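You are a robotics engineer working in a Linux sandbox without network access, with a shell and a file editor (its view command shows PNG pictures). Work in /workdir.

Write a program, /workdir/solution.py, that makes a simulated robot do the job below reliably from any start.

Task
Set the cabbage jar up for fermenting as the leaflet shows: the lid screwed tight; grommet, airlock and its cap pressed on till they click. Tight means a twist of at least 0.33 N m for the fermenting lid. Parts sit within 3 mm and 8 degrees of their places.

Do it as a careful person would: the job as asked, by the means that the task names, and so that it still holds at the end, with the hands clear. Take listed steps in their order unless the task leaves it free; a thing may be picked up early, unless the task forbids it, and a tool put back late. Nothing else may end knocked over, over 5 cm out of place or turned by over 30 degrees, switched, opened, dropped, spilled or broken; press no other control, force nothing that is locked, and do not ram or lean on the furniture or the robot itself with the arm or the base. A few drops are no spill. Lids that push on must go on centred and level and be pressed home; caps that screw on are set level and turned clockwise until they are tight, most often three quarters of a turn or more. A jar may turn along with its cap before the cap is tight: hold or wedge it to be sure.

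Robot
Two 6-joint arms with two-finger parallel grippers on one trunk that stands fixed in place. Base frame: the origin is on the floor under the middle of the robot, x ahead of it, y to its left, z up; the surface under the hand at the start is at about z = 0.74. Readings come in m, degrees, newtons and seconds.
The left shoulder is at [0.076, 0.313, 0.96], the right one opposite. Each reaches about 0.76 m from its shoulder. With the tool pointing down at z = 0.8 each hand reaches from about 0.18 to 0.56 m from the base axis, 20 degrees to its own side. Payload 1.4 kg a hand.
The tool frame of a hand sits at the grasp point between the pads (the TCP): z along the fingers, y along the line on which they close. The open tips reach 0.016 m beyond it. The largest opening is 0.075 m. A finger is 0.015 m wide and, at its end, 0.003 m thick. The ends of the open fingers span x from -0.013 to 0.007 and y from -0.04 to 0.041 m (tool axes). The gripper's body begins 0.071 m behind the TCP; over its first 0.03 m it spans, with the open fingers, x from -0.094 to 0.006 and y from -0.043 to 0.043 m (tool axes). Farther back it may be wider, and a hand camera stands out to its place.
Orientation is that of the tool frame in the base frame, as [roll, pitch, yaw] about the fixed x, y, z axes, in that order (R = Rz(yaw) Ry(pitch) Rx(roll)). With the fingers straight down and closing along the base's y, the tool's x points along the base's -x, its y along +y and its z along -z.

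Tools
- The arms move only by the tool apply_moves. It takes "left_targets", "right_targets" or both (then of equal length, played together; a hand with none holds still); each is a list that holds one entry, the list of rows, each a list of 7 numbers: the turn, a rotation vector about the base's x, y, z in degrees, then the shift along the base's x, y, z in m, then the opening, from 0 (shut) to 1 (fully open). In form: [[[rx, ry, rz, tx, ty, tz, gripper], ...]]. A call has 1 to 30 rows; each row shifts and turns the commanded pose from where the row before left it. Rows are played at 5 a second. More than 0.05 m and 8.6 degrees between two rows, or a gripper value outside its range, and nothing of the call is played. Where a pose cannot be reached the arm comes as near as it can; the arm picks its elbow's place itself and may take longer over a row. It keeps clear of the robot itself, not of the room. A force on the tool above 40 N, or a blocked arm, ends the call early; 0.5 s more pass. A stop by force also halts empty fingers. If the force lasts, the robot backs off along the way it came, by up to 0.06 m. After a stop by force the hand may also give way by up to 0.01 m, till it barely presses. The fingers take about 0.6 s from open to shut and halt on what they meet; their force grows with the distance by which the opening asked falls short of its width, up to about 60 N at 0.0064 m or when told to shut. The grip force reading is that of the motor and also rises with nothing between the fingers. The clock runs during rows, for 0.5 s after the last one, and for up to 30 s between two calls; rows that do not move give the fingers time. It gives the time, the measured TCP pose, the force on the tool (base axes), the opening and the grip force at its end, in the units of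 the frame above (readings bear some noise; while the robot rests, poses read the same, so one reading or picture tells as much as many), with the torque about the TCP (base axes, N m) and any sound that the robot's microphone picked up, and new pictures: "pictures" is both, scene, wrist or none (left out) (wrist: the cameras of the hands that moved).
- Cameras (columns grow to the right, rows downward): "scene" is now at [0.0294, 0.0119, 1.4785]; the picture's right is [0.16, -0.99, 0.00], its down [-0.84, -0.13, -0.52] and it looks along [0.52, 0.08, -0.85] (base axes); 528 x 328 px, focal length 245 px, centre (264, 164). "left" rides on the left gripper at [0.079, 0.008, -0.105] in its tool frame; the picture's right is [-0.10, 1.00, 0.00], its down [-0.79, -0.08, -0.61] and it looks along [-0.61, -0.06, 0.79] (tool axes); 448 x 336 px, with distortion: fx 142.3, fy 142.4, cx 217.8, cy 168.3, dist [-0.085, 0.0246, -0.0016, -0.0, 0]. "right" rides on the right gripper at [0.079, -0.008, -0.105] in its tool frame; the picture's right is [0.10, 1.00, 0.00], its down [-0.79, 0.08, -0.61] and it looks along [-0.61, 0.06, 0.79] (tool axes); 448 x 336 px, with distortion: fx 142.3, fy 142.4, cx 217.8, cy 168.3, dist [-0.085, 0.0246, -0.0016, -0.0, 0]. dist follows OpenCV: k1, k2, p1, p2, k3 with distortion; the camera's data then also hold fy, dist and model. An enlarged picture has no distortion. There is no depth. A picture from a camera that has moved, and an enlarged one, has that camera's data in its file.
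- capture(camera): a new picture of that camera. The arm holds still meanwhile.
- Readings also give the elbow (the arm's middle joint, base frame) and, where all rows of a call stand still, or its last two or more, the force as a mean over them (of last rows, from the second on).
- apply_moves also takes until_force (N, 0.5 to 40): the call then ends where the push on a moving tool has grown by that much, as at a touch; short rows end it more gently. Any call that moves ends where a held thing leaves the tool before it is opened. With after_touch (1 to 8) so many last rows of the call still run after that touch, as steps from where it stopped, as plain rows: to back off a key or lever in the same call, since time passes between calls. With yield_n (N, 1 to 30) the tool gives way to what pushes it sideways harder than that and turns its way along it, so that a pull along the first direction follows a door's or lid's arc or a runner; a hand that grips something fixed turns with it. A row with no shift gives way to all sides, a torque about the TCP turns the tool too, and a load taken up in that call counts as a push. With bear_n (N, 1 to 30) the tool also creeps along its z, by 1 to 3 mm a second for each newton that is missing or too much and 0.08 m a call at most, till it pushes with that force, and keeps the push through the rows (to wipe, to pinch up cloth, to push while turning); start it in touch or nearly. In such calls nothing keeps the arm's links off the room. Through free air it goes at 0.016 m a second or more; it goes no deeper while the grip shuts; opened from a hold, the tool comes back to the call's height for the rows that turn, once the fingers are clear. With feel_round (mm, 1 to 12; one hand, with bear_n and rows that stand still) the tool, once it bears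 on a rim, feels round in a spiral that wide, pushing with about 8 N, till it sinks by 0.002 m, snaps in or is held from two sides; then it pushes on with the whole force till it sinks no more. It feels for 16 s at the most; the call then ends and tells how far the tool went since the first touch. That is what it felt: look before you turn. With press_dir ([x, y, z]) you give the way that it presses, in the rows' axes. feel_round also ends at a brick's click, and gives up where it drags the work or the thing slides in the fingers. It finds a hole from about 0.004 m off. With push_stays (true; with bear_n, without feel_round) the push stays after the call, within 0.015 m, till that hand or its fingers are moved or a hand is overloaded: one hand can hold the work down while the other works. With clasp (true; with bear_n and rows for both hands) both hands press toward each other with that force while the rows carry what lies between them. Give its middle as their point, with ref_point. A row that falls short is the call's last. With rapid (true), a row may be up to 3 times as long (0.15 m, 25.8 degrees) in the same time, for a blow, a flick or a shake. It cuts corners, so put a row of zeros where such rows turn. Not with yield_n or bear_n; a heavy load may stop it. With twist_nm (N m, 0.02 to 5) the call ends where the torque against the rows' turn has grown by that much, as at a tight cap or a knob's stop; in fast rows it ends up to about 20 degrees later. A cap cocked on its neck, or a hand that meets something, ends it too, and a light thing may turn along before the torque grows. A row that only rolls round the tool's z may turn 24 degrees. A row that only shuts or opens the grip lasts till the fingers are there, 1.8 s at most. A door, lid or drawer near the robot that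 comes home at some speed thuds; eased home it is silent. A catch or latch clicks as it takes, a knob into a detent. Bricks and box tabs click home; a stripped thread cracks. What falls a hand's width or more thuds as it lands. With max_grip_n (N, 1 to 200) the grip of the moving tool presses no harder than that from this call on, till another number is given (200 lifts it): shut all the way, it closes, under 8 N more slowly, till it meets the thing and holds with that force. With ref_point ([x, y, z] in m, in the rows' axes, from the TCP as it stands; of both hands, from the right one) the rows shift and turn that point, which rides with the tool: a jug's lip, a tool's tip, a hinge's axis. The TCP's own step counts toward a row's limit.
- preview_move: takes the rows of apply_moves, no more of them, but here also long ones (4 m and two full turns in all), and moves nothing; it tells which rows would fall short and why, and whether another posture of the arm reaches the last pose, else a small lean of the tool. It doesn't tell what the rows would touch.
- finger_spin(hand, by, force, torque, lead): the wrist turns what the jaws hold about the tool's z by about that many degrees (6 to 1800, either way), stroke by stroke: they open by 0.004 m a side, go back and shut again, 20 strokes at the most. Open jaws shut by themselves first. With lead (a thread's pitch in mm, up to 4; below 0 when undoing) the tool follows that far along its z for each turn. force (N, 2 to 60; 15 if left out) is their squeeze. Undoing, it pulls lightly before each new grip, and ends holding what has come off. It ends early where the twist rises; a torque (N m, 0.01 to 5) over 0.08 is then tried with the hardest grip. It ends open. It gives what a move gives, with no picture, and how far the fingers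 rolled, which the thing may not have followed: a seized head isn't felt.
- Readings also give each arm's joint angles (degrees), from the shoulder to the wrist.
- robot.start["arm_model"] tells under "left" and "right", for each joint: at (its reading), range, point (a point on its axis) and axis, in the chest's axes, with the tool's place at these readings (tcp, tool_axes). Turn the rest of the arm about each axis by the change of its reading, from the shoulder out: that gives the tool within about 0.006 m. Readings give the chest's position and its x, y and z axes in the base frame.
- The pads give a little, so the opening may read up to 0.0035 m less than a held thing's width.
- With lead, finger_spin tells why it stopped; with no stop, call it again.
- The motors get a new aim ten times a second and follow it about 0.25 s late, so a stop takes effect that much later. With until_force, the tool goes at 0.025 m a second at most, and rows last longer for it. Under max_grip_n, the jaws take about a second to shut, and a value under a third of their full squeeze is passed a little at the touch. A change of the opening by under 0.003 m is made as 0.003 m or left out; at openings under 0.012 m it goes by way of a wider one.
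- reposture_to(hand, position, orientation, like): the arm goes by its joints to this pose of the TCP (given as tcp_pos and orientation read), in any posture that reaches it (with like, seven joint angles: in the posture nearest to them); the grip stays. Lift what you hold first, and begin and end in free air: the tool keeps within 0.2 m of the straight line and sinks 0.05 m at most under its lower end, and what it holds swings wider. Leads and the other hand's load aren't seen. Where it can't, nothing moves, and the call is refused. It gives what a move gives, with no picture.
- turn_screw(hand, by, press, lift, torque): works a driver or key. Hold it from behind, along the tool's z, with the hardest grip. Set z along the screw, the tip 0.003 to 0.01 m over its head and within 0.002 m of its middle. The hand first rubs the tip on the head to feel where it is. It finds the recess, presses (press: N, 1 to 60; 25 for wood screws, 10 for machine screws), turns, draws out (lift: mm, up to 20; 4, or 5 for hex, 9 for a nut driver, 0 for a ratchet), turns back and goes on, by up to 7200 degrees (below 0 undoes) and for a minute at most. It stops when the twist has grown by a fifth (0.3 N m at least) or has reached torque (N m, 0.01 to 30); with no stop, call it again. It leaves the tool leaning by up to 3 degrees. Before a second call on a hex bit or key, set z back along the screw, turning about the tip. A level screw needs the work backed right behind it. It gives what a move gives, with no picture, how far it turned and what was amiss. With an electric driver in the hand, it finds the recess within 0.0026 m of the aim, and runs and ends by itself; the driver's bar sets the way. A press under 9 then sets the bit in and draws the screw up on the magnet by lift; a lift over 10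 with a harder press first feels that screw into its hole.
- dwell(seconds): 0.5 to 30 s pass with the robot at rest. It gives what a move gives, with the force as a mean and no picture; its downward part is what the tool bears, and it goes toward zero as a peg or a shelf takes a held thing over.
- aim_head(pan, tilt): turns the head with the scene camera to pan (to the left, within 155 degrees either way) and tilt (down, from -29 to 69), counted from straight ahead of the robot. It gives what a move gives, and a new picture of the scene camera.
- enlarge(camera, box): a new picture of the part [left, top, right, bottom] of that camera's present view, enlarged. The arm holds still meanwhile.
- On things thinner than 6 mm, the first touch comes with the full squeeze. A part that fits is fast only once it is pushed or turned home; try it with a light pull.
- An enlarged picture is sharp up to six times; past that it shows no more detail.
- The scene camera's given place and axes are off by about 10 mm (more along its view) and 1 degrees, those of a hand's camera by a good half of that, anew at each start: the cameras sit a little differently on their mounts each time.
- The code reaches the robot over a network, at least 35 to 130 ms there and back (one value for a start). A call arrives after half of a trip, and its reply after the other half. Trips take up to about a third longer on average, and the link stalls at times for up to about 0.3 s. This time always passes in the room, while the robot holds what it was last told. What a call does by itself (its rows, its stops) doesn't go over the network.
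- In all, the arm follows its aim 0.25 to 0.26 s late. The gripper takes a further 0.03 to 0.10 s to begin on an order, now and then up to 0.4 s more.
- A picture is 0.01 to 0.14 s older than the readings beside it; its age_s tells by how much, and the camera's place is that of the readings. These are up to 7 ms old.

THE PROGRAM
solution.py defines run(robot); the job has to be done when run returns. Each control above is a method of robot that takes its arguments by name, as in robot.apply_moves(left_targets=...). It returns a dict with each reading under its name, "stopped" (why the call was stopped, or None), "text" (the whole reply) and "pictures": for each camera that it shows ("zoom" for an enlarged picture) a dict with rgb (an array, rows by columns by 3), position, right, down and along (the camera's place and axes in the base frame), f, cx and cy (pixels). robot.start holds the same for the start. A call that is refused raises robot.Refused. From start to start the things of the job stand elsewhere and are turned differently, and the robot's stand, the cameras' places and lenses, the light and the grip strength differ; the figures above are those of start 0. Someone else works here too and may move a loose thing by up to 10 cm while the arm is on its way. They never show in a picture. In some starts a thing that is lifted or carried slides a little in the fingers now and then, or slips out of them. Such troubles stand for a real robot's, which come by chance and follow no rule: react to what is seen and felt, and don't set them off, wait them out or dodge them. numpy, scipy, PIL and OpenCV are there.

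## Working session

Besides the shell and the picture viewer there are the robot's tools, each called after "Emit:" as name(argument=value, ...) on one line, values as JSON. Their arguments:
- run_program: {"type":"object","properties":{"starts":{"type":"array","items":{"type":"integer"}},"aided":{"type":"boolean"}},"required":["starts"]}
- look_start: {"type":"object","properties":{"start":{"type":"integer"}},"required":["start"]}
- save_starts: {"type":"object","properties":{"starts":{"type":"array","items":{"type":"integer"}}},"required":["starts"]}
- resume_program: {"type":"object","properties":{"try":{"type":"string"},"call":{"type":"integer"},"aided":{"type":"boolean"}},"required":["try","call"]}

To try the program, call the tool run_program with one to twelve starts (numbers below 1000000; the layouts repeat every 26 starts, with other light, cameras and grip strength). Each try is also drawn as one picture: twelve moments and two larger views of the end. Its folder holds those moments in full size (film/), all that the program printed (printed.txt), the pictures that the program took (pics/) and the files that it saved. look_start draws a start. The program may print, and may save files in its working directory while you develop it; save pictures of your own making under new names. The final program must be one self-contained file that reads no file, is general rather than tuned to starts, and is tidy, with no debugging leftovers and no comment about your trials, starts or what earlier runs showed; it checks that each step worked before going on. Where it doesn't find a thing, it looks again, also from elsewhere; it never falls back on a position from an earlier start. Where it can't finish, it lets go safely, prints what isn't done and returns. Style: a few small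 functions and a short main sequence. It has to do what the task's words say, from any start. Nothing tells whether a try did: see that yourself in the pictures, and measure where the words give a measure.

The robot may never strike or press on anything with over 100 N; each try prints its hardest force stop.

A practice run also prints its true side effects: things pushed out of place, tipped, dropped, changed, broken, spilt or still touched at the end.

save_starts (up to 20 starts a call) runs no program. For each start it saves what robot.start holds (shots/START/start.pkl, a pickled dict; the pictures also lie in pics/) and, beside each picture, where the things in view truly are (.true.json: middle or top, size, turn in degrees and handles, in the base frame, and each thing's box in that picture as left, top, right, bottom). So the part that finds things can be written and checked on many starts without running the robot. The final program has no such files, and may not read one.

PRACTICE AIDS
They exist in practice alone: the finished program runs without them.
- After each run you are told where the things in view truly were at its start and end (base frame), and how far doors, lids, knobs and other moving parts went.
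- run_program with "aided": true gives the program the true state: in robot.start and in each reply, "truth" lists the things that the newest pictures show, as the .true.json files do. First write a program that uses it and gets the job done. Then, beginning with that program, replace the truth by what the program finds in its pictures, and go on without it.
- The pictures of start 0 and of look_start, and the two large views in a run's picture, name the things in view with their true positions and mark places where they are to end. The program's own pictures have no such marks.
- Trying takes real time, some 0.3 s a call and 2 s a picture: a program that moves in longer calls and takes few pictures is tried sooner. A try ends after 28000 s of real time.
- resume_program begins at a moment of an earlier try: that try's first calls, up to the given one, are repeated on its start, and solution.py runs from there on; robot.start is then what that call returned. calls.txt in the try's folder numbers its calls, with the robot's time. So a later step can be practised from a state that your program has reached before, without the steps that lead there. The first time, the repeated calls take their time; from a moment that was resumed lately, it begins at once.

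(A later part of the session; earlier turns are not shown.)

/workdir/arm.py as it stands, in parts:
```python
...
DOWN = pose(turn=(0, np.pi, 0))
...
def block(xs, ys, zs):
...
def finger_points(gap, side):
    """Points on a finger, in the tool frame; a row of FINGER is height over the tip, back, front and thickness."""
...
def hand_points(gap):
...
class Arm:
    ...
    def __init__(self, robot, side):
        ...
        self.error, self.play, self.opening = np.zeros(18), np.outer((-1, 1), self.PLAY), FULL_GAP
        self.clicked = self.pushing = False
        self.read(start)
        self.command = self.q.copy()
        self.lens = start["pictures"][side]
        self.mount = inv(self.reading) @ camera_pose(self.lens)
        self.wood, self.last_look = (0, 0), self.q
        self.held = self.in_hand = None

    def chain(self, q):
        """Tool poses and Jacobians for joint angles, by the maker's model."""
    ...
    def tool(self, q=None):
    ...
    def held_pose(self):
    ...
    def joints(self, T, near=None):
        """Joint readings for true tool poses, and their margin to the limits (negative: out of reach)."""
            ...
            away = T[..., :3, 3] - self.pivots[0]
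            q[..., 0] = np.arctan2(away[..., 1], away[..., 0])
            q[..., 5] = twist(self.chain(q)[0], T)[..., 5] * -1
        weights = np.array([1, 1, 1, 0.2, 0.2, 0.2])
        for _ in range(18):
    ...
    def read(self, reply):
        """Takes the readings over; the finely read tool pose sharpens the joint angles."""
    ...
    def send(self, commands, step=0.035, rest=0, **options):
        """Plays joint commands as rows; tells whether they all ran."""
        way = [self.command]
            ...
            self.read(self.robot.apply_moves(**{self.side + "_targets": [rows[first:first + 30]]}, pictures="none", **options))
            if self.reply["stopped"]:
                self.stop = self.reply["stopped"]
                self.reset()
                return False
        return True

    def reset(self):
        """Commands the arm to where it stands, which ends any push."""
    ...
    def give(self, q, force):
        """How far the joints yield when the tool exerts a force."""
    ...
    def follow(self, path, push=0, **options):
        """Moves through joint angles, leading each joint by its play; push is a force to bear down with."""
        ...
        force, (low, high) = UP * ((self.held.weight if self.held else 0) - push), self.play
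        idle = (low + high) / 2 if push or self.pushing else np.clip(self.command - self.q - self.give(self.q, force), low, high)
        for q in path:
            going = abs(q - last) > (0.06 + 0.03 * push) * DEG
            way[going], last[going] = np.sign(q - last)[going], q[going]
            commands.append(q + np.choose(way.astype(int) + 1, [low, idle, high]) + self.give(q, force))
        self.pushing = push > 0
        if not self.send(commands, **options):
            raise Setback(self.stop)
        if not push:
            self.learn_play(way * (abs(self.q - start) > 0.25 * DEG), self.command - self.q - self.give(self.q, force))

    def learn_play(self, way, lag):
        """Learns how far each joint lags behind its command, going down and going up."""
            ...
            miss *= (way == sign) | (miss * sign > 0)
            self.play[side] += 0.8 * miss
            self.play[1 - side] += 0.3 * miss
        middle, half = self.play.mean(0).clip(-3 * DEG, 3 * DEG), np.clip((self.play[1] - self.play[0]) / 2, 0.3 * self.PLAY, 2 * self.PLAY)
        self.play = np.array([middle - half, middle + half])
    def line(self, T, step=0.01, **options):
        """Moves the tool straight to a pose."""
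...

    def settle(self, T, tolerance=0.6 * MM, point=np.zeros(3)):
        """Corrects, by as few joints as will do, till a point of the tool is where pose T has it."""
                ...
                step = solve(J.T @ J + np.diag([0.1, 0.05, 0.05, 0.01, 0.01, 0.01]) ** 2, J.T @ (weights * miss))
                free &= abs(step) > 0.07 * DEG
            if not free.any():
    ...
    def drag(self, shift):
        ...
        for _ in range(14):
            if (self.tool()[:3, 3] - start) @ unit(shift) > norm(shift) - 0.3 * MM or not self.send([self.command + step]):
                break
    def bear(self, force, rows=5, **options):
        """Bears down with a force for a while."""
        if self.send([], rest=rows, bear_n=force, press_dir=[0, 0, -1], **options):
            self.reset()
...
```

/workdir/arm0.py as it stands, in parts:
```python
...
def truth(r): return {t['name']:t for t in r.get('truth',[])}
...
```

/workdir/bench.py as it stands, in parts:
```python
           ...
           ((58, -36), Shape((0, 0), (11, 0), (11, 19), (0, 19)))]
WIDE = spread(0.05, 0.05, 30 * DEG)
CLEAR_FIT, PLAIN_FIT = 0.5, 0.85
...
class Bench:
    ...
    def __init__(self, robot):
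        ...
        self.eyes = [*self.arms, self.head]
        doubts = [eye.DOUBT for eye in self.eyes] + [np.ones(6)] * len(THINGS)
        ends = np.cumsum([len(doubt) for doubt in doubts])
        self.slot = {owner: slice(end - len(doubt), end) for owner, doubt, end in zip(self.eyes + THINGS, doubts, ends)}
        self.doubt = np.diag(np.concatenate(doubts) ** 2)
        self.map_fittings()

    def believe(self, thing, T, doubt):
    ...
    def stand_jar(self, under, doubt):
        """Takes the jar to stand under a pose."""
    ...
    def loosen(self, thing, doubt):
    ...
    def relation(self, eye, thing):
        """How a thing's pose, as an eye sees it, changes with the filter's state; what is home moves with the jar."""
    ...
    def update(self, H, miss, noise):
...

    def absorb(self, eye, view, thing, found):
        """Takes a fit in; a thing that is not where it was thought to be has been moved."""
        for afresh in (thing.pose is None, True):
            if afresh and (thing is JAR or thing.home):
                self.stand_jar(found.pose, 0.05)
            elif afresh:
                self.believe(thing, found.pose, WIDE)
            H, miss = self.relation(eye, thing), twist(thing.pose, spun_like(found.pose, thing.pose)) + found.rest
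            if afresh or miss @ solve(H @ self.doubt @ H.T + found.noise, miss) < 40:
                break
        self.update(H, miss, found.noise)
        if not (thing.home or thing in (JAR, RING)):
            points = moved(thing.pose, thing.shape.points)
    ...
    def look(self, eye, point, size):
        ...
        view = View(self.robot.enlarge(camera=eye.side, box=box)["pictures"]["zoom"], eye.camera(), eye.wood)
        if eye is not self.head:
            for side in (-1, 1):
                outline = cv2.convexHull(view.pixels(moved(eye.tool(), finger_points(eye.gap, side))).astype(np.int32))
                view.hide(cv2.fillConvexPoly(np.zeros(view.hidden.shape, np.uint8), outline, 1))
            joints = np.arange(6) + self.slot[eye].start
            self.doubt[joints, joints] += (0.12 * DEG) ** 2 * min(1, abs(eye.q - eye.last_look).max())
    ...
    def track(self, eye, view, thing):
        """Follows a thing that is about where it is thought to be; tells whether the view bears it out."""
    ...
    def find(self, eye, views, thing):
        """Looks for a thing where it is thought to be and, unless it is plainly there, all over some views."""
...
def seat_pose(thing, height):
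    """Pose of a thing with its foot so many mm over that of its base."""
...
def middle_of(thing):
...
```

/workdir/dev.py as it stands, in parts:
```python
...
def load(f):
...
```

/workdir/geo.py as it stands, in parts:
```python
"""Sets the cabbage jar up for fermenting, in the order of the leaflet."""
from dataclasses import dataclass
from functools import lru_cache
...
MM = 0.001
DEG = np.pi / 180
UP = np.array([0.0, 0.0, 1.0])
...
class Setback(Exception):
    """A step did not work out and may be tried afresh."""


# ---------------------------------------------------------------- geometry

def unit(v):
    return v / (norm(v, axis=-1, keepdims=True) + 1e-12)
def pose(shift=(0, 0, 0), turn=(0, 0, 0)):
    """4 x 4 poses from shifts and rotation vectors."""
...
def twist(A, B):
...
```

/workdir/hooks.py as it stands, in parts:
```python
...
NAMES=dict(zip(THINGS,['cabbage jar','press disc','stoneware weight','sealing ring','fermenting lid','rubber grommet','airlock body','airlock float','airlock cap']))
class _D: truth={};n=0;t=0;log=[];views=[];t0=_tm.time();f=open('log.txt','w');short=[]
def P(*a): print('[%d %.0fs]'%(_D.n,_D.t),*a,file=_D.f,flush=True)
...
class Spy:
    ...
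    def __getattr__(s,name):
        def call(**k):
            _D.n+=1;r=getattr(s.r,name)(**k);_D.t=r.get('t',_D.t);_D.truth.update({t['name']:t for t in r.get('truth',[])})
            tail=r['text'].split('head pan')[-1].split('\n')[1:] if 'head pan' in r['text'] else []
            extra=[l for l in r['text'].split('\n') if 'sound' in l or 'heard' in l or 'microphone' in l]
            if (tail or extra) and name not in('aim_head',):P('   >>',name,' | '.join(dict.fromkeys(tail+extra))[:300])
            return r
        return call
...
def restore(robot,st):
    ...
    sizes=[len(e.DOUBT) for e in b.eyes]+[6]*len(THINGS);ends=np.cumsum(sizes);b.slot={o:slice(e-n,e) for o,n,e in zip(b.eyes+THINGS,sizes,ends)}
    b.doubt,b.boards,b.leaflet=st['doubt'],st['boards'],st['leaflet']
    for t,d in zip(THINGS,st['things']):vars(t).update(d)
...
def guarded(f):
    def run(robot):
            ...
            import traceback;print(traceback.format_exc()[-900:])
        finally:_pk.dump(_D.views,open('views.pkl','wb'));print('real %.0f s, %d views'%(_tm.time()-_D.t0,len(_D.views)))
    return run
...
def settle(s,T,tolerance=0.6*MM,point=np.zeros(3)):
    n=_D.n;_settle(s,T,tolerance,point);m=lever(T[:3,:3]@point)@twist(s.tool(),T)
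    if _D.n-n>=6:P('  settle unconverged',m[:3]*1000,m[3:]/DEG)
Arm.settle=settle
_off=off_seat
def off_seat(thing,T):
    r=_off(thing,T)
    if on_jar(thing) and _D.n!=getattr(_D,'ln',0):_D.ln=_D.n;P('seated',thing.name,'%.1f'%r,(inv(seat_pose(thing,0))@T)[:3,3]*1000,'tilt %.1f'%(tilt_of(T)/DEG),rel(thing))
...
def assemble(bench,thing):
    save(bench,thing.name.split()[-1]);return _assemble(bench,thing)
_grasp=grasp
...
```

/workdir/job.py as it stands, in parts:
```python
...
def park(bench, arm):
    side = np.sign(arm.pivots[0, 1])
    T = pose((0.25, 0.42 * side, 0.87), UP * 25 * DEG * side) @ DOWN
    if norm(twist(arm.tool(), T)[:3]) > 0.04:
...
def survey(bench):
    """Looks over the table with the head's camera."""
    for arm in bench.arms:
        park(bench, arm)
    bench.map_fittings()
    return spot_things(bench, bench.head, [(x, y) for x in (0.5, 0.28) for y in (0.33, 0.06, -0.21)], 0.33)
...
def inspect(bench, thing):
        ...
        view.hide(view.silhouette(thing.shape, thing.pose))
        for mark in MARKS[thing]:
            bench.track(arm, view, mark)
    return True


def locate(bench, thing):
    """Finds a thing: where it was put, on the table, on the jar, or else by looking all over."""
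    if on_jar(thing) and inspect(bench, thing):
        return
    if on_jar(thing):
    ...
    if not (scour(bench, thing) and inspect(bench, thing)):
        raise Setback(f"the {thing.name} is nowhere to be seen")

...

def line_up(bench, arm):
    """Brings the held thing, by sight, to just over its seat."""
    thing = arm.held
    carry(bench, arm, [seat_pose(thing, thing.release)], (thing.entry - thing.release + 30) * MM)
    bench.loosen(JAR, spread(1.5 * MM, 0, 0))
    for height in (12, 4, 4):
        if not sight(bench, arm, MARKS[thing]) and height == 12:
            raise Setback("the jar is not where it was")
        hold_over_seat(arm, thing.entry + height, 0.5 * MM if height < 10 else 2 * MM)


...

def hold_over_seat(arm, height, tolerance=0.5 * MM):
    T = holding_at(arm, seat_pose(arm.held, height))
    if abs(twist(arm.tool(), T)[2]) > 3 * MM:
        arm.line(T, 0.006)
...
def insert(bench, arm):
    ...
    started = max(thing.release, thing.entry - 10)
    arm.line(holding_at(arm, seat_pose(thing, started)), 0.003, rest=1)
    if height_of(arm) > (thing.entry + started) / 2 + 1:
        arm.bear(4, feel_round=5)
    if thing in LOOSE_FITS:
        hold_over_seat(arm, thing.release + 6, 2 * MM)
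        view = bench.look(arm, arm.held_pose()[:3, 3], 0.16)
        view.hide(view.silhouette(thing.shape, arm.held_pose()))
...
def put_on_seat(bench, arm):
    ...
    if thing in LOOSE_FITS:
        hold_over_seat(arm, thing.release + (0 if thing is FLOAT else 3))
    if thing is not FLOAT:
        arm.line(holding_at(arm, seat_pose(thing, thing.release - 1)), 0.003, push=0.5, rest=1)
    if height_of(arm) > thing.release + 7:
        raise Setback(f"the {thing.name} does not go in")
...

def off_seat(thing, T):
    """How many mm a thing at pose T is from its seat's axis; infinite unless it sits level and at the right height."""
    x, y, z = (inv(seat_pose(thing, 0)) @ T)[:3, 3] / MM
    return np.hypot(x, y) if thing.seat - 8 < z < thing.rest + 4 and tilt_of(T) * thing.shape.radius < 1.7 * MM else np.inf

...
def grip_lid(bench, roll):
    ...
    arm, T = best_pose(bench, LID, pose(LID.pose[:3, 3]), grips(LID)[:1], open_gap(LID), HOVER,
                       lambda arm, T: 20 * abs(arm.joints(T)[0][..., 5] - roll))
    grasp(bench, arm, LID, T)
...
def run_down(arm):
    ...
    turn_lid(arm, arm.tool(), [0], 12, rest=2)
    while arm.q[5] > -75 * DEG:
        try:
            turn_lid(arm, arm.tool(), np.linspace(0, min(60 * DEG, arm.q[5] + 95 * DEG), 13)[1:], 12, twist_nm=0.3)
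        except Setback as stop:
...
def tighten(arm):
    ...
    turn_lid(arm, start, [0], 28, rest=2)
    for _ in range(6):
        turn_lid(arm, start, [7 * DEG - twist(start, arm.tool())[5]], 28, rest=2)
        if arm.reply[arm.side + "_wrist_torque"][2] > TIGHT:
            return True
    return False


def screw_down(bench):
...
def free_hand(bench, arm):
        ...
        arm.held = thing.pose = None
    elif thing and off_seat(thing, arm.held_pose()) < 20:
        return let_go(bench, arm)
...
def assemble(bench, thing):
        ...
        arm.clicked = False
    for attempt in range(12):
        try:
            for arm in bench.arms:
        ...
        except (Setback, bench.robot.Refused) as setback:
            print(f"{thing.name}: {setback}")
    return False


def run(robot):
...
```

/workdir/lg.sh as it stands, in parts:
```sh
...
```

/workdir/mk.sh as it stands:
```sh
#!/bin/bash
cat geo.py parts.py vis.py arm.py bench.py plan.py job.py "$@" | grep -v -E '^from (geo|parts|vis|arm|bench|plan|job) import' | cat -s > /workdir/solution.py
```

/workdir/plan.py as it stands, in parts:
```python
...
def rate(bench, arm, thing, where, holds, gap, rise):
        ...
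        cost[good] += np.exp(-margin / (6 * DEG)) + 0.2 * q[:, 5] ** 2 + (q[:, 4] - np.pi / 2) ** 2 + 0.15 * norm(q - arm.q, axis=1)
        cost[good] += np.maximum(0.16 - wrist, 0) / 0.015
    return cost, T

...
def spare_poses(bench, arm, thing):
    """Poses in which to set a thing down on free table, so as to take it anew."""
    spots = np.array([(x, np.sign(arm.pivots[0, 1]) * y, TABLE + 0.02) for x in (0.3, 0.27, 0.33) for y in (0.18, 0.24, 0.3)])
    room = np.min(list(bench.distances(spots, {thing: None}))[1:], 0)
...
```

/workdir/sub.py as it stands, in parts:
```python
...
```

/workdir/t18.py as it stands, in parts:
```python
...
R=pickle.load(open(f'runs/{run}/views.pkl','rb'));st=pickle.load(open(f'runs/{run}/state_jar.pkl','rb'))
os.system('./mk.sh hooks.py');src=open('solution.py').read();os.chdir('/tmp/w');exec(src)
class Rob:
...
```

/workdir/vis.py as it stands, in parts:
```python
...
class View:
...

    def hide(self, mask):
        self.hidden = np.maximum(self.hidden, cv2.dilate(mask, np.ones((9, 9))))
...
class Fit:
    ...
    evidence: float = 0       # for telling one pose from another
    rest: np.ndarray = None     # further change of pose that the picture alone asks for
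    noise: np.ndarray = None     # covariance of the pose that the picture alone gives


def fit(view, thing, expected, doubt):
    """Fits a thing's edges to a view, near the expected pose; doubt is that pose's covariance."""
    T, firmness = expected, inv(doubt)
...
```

```bash
cd /workdir && W=260 ./lg.sh 029_start2 395 3000 'see |sight' | head -30; python - <<'E'
import numpy as np
for l in open('runs/029_start2/lags.txt'):
    w=l.split();v=np.array(w[3:],float)
    if int(w[0])>394 and abs(v[6:12]-v[12:18]).max()>3:print(w[0],w[1],v[:6].round(),'want',v[6:12].round(),'got',v[12:18].round())
E
```

```text
[438] !! grommet: the grommet is nowhere to be seen
[480] !! grommet: the grommet is nowhere to be seen
[521] !! grommet: the grommet is nowhere to be seen
[562] !! grommet: the grommet is nowhere to be seen
[603] !! grommet: the grommet is nowhere to be seen
[648] !! grommet: the grommet is nowhere to be seen
[689] !! grommet: the grommet is nowhere to be seen
[733] !! grommet: the grommet is nowhere to be seen
[763] route grommet left tilt 50 q [19.5 75.6 38.8 15.7 92.5 2.1] spare None 0.5s
[766] grasp left grommet gap 55.0
[766] !! grommet: a pose is out of reach
[789] !! grommet: row 1 steps farther than a row can; nothing moved
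[789] !! Not done: grommet, body, float, cap
[791] >> apply_moves hardest of base, trunk or arm so far: 101 N | stops so far: 1 | stopped in row 7 (left hand): the arm was blocked (forearm on something outside); the commanded pose is now the measured one
[792] >> reposture_to hardest of base, trunk or arm so far: 101 N | stops so far: 1
[792] !! Traceback (most recent call last):
[792] !! real 1601 s, 346 views
647 r [-33.   5. 126.  48.  88.  -5.] want [102.  19. -12.  -7.  -1. -88.] got [ 95.  14. -17.  -7.   7. -87.]
651 r [ 63.  20. 109.  40.  96. -93.] want [-0. -3. -7. 10. -0. -0.] got [-1. -2. -9. 13. -5.  0.]
653 r [ 62.  18. 100.  53.  91. -93.] want [-94. -12.  26.  -5.  -3.  89.] got [-92.  -8.  22.  -2.  -7.  94.]
676 r [-30.  10. 122.  51.  84.   2.] want [ 53.  36. -64.  24.   4. -50.] got [ 52.  45. -80.  31.   4. -50.]
681 r [ 23.  54.  42.  82.  87. -49.] want [  1. -48.  75. -24.   0.  46.] got [ -0.   1. -12.   5.   0.   2.]
686 r [ 23.  56.  30.  87.  87. -47.] want [-55. -50.  96. -38.   0.  43.] got [ 0.  0. -1.  1.  0.  0.]
688 l [-30.   5. 125.  47.  91.  -9.] want [ 86. -14.  25. -11.  -1. -73.] got [ 74. -13.  21. -10.  -1. -63.]
693 l [ 44.  -7. 146.  37.  90. -72.] want [-74.  11. -20.   9.   0.  63.] got [-77.  20. -32.  12.   1.  78.]
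695 r [ 23.  56.  29.  87.  87. -47.] want [-55. -50.  97. -39.   0.  42.] got [  1. -12.  31. -15.   0.  10.]
703 r [ 24.  43.  60.  72.  88. -36.] want [-56. -38.  66. -24.  -0.  32.] got [ -0.  14. -33.  12.   0. -10.]
704 l [-33.  13. 115.  49.  91.   6.] want [ -4.  26. -27.   0.   1.  59.] got [ -3.  28. -33.   2.  -0.  76.]
707 r [ 24.  57.  27.  85.  88. -46.] want [-56. -52.  99. -36.  -0.  42.] got [  2. -18.  41. -17.  -0.  13.]
709 l [-36.  41.  82.  52.  91.  82.] want [ 89. -12. -13.  26.   1. -47.] got [ 83. -17.  -9.  24.  -1. -36.]
711 r [ 26.  40.  68.  68.  87. -33.] want [-58. -34.  58. -20.   0.  29.] got [ -0.  19. -42.  17.  -0. -15.]
712 l [48. 24. 73. 75. 91. 46.] want [-44.  18. -10.  -5.   1. -31.] got [-47.  25. -24.  -1.   1. -18.]
718 r [ 26.  59.  26.  85.  87. -48.] want [-58. -53.  99. -36.   0.  44.] got [  2. -18.  43. -19.  -0.  14.]
719 l [ 0. 49. 49. 74. 92. 28.] want [ 29.   6.  -9.  -1.   1. -17.] got [ 26.  12. -25.   5.   0.  -4.]
724 l [26. 61. 24. 79. 92. 24.] want [-57. -57. 101. -33.  -1. -33.] got [-1.  4. -9.  3.  0.  0.]
725 r [ 28.  40.  69.  66.  87. -34.] want [ -5.   6. -11.   9.  -0. -15.] got [ -0.  20. -44.  18.  -1. -17.]
731 l [26. 65. 16. 81. 92. 25.] want [-57. -61. 110. -36.  -1. -34.] got [  3. -35.  76. -32.   0.   9.]
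732 r [ 27.  60.  26.  84.  86. -50.] want [ 23. -11.  46. -25.   1.  59.] got [ 0.  2. -3.  3. -0. -1.]
736 l [29. 29. 92. 48. 93. 34.] want [-60. -25.  34.  -3.  -2. -43.] got [  1.  15. -29.   7.  -0.  -1.]
737 r [ 28.  62.  23.  87.  86. -51.] want [-60. -57. 103. -39.   1.  47.] got [-0.  0.  1. -0.  0. -0.]
746 r [ 28.  62.  24.  87.  86. -52.] want [-60. -57. 102. -39.   2.  47.] got [ 0. -8. 19. -8. -0.  1.]
748 l [30. 44. 62. 55. 93. 34.] want [-38. -10.  33.  -9.   0.  45.] got [-3. -5. 14. -3.  1.  6.]
751 r [ 28.  54.  42.  79.  86. -50.] want [-60. -49.  83. -31.   2.  46.] got [ 1. -8. 15. -9.  0.  6.]
752 l [28. 39. 76. 52. 93. 39.] want [ 25. -11.  -7.  26.  -1.  -5.] got [  2.   2. -10.   2.  -0.  -3.]
754 r [ 28.  46.  58.  71.  86. -44.] want [-61. -41.  68. -22.   2.  39.] got [ -0.  17. -37.  15.   0. -10.]
755 l [30. 42. 67. 54. 93. 37.] want [-27.   1.  -3.  16.  -2. -22.] got [ -7.  31. -44.  13.   0.   2.]
761 r [ 28.  63.  20.  86.  86. -54.] want [-61. -57. 105. -38.   2.  50.] got [  4. -30.  66. -32.   1.  27.]
762 l [23. 73. 23. 67. 93. 38.] want [ -3.   2.   9. -39.   1. -38.] got [-0.  2. -3.  2.  0.  0.]
764 r [ 32.  33.  87.  54.  87. -27.] want [-65. -27.  39.  -6.   0.  23.] got [  0.  26. -52.  22.  -1. -25.]
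765 l [23. 74. 20. 69. 93. 38.] want [ -3.  -2.  15. -46.  -1. -36.] got [-0. -6.  4. -6. -4.  0.]
769 l [22. 68. 25. 61. 90. 38.] want [-53. -64. 100. -15.   2. -47.] got [-66. -71. 110.   7.   8. -22.]
771 r [ 32.  58.  33.  76.  84. -53.] want [-65. -53.  93. -28.   3.  48.] got [  5. -22.  54. -25.   2.  27.]
779 r [ 37.  36.  86.  51.  87. -26.] want [-70. -30.  39.  -3.   1.  21.] got [ -0.  34. -67.  28.  -1. -26.]
781 l [-43.  -3. 135.  68.  97.  16.] want [ 76.  66. -94. -13.  -0.  -3.] got [-6.  0.  1.  3.  0.  4.]
784 r [ 37.  70.  19.  79.  86. -52.] want [-69. -64. 107. -31.   2.  47.] got [  6. -41.  82. -41.   5.  41.]
786 l [-50.  -3. 135.  71.  97.  21.] want [102.  32. -66.   6.  -5.  14.] got [-17.  -1.  -5.   9.  11. -12.]
788 r [ 43.  29. 101.  38.  90. -11.] want [-76. -23.  25.  10.  -3.   6.] got [  4.  46. -82.  37.  -6. -31.]
```

```bash
cd /workdir && cp -r job.py arm.py bench.py plan.py /tmp/ && python - <<'E'
from sub import sub
sub('arm.py',
('''        self.clicked = self.pushing = False
        self.read(start)
        self.command = self.q.copy()
        self.lens = start["pictures"][side]
        self.mount = inv(self.reading) @ camera_pose(self.lens)
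        self.wood, self.last_look = (0, 0), self.q
        self.held = self.in_hand = None
''','''        self.held = self.in_hand = self.grip_gap = None
        self.clicked, self.wood, self.lens = False, (0, 0), start["pictures"][side]
        self.read(start)
        self.mount, self.last_look = inv(self.reading) @ camera_pose(self.lens), self.q
        self.reset()

    @property
    def sense(self):
        """1 for the left arm and -1 for the right, which is its mirror image."""
        return np.sign(self.pivots[0, 1])
'''),
('''            q[..., 0] = np.arctan2(away[..., 1], away[..., 0])
            q[..., 5] = twist(self.chain(q)[0], T)[..., 5] * -1
''','''            q[..., 0] = -self.sense * np.arctan2(away[..., 1], away[..., 0])
            q[..., 5] = self.sense * twist(self.chain(q)[0], T)[..., 5]
'''),
('''"""Plays joint commands as rows; tells whether they all ran."""''','''"""Plays joint commands as rows; gives the reason if they are stopped."""'''),
('''            if self.reply["stopped"]:
                self.stop = self.reply["stopped"]
                self.reset()
                return False
        return True
''','''            if stop := self.reply["stopped"]:
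                self.reset()
                return stop
'''),
('''        idle = (low + high) / 2 if push or self.pushing else np.clip(self.command - self.q - self.give(self.q, force), low, high)
''',''),
('[low, idle, high]','[low, (low + high) / 2, high]'),
('''        self.pushing = push > 0
        if not self.send(commands, **options):
            raise Setback(self.stop)
        if not push:
            self.learn_play(way * (abs(self.q - start) > 0.25 * DEG), self.command - self.q - self.give(self.q, force))
''','''        if stop := self.send([*np.linspace(self.command, commands[0], 4)[1:], *commands[1:]], **options):
            raise Setback(stop)
        lag = self.command - self.q - self.give(self.q, force)
        if abs(lag).max() > (12 if push > 2 else 5) * DEG:
            self.reset()
            raise Setback("the arm does not get where it is sent")
        if not push:
            self.learn_play(way * (abs(self.q - start) > 0.25 * DEG), lag)
'''),
('self.play[side] += 0.8 * miss','self.play[side] += 0.7 * miss'),
('self.play[1 - side] += 0.3 * miss','self.play[1 - side] += 0.2 * miss'),
('self.play.mean(0).clip(-3 * DEG, 3 * DEG)','self.play.mean(0).clip(-2 * DEG, 2 * DEG)'),
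('''    def settle(self, T, tolerance=0.6 * MM, point=np.zeros(3)):''','''    def hinged(self, q, drop):
        """The joint angles once the shoulder alone has lowered the tool."""
        return q - np.eye(6)[1] * drop / self.chain(q)[1][2, 1]

    def lower(self, drop):
        """Lowers the tool a short way by the shoulder alone, which keeps its line better than several joints do."""
        self.follow(np.linspace(self.q, self.hinged(self.q, max(drop, 0)), 5)[1:], push=0.5, rest=1)

    def settle(self, T, tolerance, point=np.zeros(3)):'''),
('''        for _ in range(6):
            carry = lever(T[:3, :3] @ point)
            miss = carry @ twist(self.tool(), T)
            if norm(miss[:3]) < tolerance and norm(miss[3:]) < 1.5 * DEG:
                break
            weights, free = np.array([1, 1, 0.6, 0.04, 0.04, 0.02]), np.ones(6, bool)
''','''        carry, weights = lever(T[:3, :3] @ point), np.array([1, 1, 0.45, 0.04, 0.04, 0.01])
        for patience in np.linspace(1, 2.4, 15):
            miss, free = carry @ twist(self.tool(), T), np.ones(6, bool)
            if norm((weights * miss)[:3]) < tolerance * patience and norm(miss[3:5]) < 1.2 * DEG * patience:
                break
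'''),
('free &= abs(step) > 0.07 * DEG','free &= abs(step) > 0.08 * DEG'),
('norm(shift) - 0.3 * MM or not self.send([self.command + step]):','norm(shift) - 0.3 * MM or self.send([self.command + step]):'),
('''        if self.send([], rest=rows, bear_n=force''','''        if not self.send([], rest=rows, bear_n=force'''),
)
sub('bench.py',
('''        doubts = [eye.DOUBT for eye in self.eyes] + [np.ones(6)] * len(THINGS)''','''        doubts = [eye.DOUBT for eye in self.eyes] + [np.array([0.02, 0.02, 0, 0, 0, 0])] * len(THINGS)'''),
('''        self.doubt = np.diag(np.concatenate(doubts) ** 2)
''','''        self.ignorance = np.diag(np.concatenate(doubts) ** 2)
        self.doubt = self.ignorance.copy()
'''),
('''    def absorb(self, eye, view, thing, found):
        """Takes a fit in; a thing that is not where it was thought to be has been moved."""
        for afresh in (thing.pose is None, True):
            if afresh and (thing is JAR or thing.home):
                self.stand_jar(found.pose, 0.05)
            elif afresh:
                self.believe(thing, found.pose, WIDE)
            H, miss = self.relation(eye, thing), twist(thing.pose, spun_like(found.pose, thing.pose)) + found.rest
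            if afresh or miss @ solve(H @ self.doubt @ H.T + found.noise, miss) < 40:
                break
        self.update(H, miss, found.noise)
''','''    def surprises(self, eye, thing, found):
        """Whether a fit shows that a thing has been moved; a far miss also casts doubt on all else."""
        H, miss = self.relation(eye, thing), found.miss(thing.pose)
        doubt = H @ self.doubt @ H.T + found.noise
        if 15 * MM < norm(miss[:2]) and miss[:2] @ solve(doubt[:2, :2], miss[:2]) > 8:
            self.doubt += self.ignorance / 6
            return True
        return miss @ solve(doubt, miss) > 40

    def absorb(self, eye, view, thing, found):
        """Takes a fit in."""
        if thing.pose is None or self.surprises(eye, thing, found):
            if thing is JAR or thing.home:
                self.stand_jar(found.pose, 0.1)
            else:
                self.believe(thing, found.pose, WIDE)
        self.update(self.relation(eye, thing), found.miss(thing.pose), found.noise)
'''),
('WIDE = spread(0.05, 0.05, 30 * DEG)','WIDE = spread(0.1, 0.1, 30 * DEG)'),
('''        if eye is not self.head:
            for side in (-1, 1):
                outline = cv2.convexHull(view.pixels(moved(eye.tool(), finger_points(eye.gap, side))).astype(np.int32))
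                view.hide(cv2.fillConvexPoly(np.zeros(view.hidden.shape, np.uint8), outline, 1))
''','''        if eye is self.head:
            for arm in self.arms:
                view.hide(view.hull(moved(arm.tool(), hand_points(arm.gap))[:, None] + block((-0.02, 0.02), (-0.02, 0.02), 0)))
        else:
            for side in (-1, 1):
                view.hide(view.hull(moved(eye.tool(), finger_points(eye.gap, side))))
'''))
sub('vis.py',
('''    def hide(self, mask):''','''    def hull(self, points):
        outline = cv2.convexHull(self.pixels(points.reshape(-1, 3)).astype(np.int32))
        return cv2.fillConvexPoly(np.zeros(self.hidden.shape, np.uint8), outline, 1)

    def hide(self, mask):'''),
('''    rest: np.ndarray = None     # further change of pose that the picture alone asks for
    noise: np.ndarray = None     # covariance of the pose that the picture alone gives
''','''    rest: np.ndarray = None   # further change of pose that the picture alone asks for
    noise: np.ndarray = None  # covariance of the pose that the picture alone gives

    def miss(self, T):
        return twist(T, spun_like(self.pose, T)) + self.rest
'''))
sub('plan.py',
('''        cost[good] += np.maximum(0.16 - wrist, 0) / 0.015
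''','''        cost[good] += np.maximum(0.16 - wrist, 0) / 0.015 + np.maximum(q[:, 0] - 62 * DEG, 0) / DEG
'''),
('np.sign(arm.pivots[0, 1]) * y','arm.sense * y'))
sub('job.py',
('''    side = np.sign(arm.pivots[0, 1])
    T = pose((0.25, 0.42 * side, 0.87), UP * 25 * DEG * side) @ DOWN''','''    T = pose((0.25, 0.42 * arm.sense, 0.87), UP * 25 * DEG * arm.sense) @ DOWN'''),
('''        raise Setback(f"the {thing.name} is nowhere to be seen")''','''        raise Lost(f"the {thing.name} is nowhere to be seen")'''),
('''def line_up(bench, arm):
    """Brings the held thing, by sight, to just over its seat."""
    thing = arm.held
    carry(bench, arm, [seat_pose(thing, thing.release)], (thing.entry - thing.release + 30) * MM)
    bench.loosen(JAR, spread(1.5 * MM, 0, 0))
    for height in (12, 4, 4):
        if not sight(bench, arm, MARKS[thing]) and height == 12:
            raise Setback("the jar is not where it was")
        hold_over_seat(arm, thing.entry + height, 0.5 * MM if height < 10 else 2 * MM)
''','''def bring_to_jar(bench, arm):
    """Carries the held thing to well over its seat, following the jar if that stands elsewhere."""
    thing = arm.held
    for _ in range(3):
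        carry(bench, arm, [seat_pose(thing, thing.release)], (thing.entry - thing.release + 30) * MM)
        bench.loosen(JAR, spread(1.5 * MM, 0, 0))
        if sight(bench, arm, MARKS[thing]):
            return
        view = bench.look(arm, middle_of(JAR), 0.4)
        view.hide(view.silhouette(thing.shape, arm.held_pose()))
        bench.find(arm, [view], JAR)
    raise Setback("the jar is not where it was")


def line_up(bench, arm):
    """Brings the held thing, by sight, to just over its seat."""
    hold_over_seat(arm, arm.held.entry - 2, 14, 2 * MM)
    for tolerance in (1 * MM, 0.5 * MM):
        sight(bench, arm, MARKS[arm.held])
        hold_over_seat(arm, arm.held.entry - 2, 7, tolerance)
'''),
('''def hold_over_seat(arm, height, tolerance=0.5 * MM):
    T = holding_at(arm, seat_pose(arm.held, height))
''','''def hold_over_seat(arm, height, drop, tolerance):
    """Holds a thing so that lowering it by drop will bring it onto its seat's axis at a height, both in mm."""
    q, _ = arm.joints(holding_at(arm, seat_pose(arm.held, height)), arm.q)
    T = arm.tool(arm.hinged(q, -drop * MM))
'''),
('''    arm.line(holding_at(arm, seat_pose(thing, started)), 0.003, rest=1)
    if height_of(arm) > (thing.entry + started) / 2 + 1:
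        arm.bear(4, feel_round=5)
    if thing in LOOSE_FITS:
        hold_over_seat(arm, thing.release + 6, 2 * MM)
''','''    arm.lower((height_of(arm) - started) * MM)
    if height_of(arm) > (thing.entry + started) / 2 + 1:
        arm.bear(4, feel_round=5)
    if thing in LOOSE_FITS:
        hold_over_seat(arm, thing.release, 6, 2 * MM)
'''),
('''        for mark in MARKS[thing]:
            bench.track(arm, view, mark)


def put_on_seat''','''        for mark in MARKS[thing]:
            bench.track(arm, view, mark)
    else:
        sight(bench, arm)
        if tilt_of(arm.held_pose()) > 11 * DEG:
            raise Setback(f"the {thing.name} goes in askew")


def put_on_seat'''),
('''        hold_over_seat(arm, thing.release + (0 if thing is FLOAT else 3))
    if thing is not FLOAT:
        arm.line(holding_at(arm, seat_pose(thing, thing.release - 1)), 0.003, push=0.5, rest=1)
''','''        hold_over_seat(arm, thing.release, 0 if thing is FLOAT else 4, 0.5 * MM)
    if thing is not FLOAT:
        arm.lower((height_of(arm) - thing.release + 1) * MM)
'''),
('''    line_up(bench, arm)
    insert(bench, arm)''','''    bring_to_jar(bench, arm)
    line_up(bench, arm)
    insert(bench, arm)'''),
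('abs(arm.joints(T)[0][..., 5] - roll)','abs(arm.sense * arm.joints(T)[0][..., 5] - roll)'),
('''    while arm.q[5] > -75 * DEG:
        try:
            turn_lid(arm, arm.tool(), np.linspace(0, min(60 * DEG, arm.q[5] + 95 * DEG), 13)[1:], 12, twist_nm=0.3)''',
'''    while (roll := arm.sense * arm.q[5]) > -75 * DEG:
        try:
            turn_lid(arm, arm.tool(), np.linspace(0, min(60 * DEG, roll + 95 * DEG), 13)[1:], 12, twist_nm=0.3)'''),
('''    elif thing and off_seat(thing, arm.held_pose()) < 20:''','''    elif thing and off_seat(thing, arm.held_pose(), 11 * DEG) < 20:'''),
('''def off_seat(thing, T):''','''def off_seat(thing, T, tilt=0):'''),
('''tilt_of(T) * thing.shape.radius < 1.7 * MM else''','''tilt_of(T) < max(tilt, 1.7 * MM / thing.shape.radius) else'''),
('''    for attempt in range(12):
        try:''','''    misses = 0
    for attempt in range(12):
        try:'''),
('''            print(f"{thing.name}: {setback}")
    return False''','''            print(f"{thing.name}: {setback}")
            if (misses := misses + isinstance(setback, Lost)) > 1:
                break
    return False'''),
('''    for arm in bench.arms:
        free_hand(bench, arm)
        park(bench, arm)''','''    for step in (free_hand, park):
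        for arm in bench.arms:
            with suppress(Setback, robot.Refused):
                step(bench, arm)'''))
sub('geo.py',('from dataclasses','from contextlib import suppress\nfrom dataclasses'),
('''may be tried afresh."""
''','''may be tried afresh."""


class Lost(Setback):
    """A thing cannot be found."""
'''))
sub('hooks.py',('def off_seat(thing,T):\n    r=_off(thing,T)','def off_seat(thing,T,*a):\n    r=_off(thing,T,*a)'),
('if _D.n-n>=6:','_D.settles.append(_D.n-n)\n    if _D.n-n>=12:'),('short=[]','short=[];settles=[]'),
("%d views'%(_tm.time()-_D.t0,len(_D.views))","%d views, settle %.1f'%(_tm.time()-_D.t0,len(_D.views),np.mean(_D.settles or [0]))"),
("    save(bench,thing.name.split()[-1]);return","    P('##',thing.name,'disc',rel(DISC)[9:],'weight',rel(WEIGHT)[9:],'jar',_D.truth.get('cabbage jar',{}).get('centre'));save(bench,thing.name.split()[-1]);return"),
("b.doubt,b.boards","b.ignorance=np.diag(np.concatenate([e.DOUBT for e in b.eyes]+[np.array([0.02,0.02,0,0,0,0])]*len(THINGS))**2);b.doubt,b.boards"),
("            _D.n+=1;r=getattr(s.r,name)(**k);","""            _D.n+=1;r=getattr(s.r,name)(**k)
            for t in r.get('truth',[]):
                o=_D.truth.get(t['name'])
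                if o and t['name'] in NAMES.values() and norm(np.subtract(t['centre'],o['centre']))>0.008 and max(t['centre'][2],o['centre'][2])<(0.785 if 'jar' not in t['name'] else 0.82):P('  MOVED',t['name'],o['centre'],t['centre'])
            """),
("            tail=r['text'].split('head pan')[-1].split('\\n')[1:] if 'head pan' in r['text'] else []","            tail=[l for l in r['text'].split('head pan')[-1].split('\\n')[1:] if 'so far' not in l] if 'head pan' in r['text'] else []"))
E
python - <<'E'
import pickle,numpy as np
st=pickle.load(open('/workdir/runs/029_start4/state_flid.pkl','rb'))
for e in st['eyes'][:2]:print(e['axes'].round(2).tolist(),e['pivots'][1].round(3),np.degrees(e['zero']).round())
E
./mk.sh hooks.py; python -c "import solution"; rm -f log.txt lags.txt
```

```text
[[0.0, 0.0, -1.0], [-0.51, 0.86, 0.0], [-0.51, 0.86, 0.0], [-0.51, 0.86, 0.0], [0.86, 0.51, -0.01], [0.02, -0.01, 1.0]] [0.077 0.31  0.96 ] [-31.   6.  94.  80.  91. -30.]
[[0.0, 0.0, 1.0], [0.58, 0.82, 0.0], [0.58, 0.82, 0.0], [0.58, 0.82, 0.0], [-0.82, 0.58, 0.01], [-0.02, -0.01, -1.0]] [ 0.077 -0.311  0.96 ] [-35.   5.  96.  80.  91. -35.]
```

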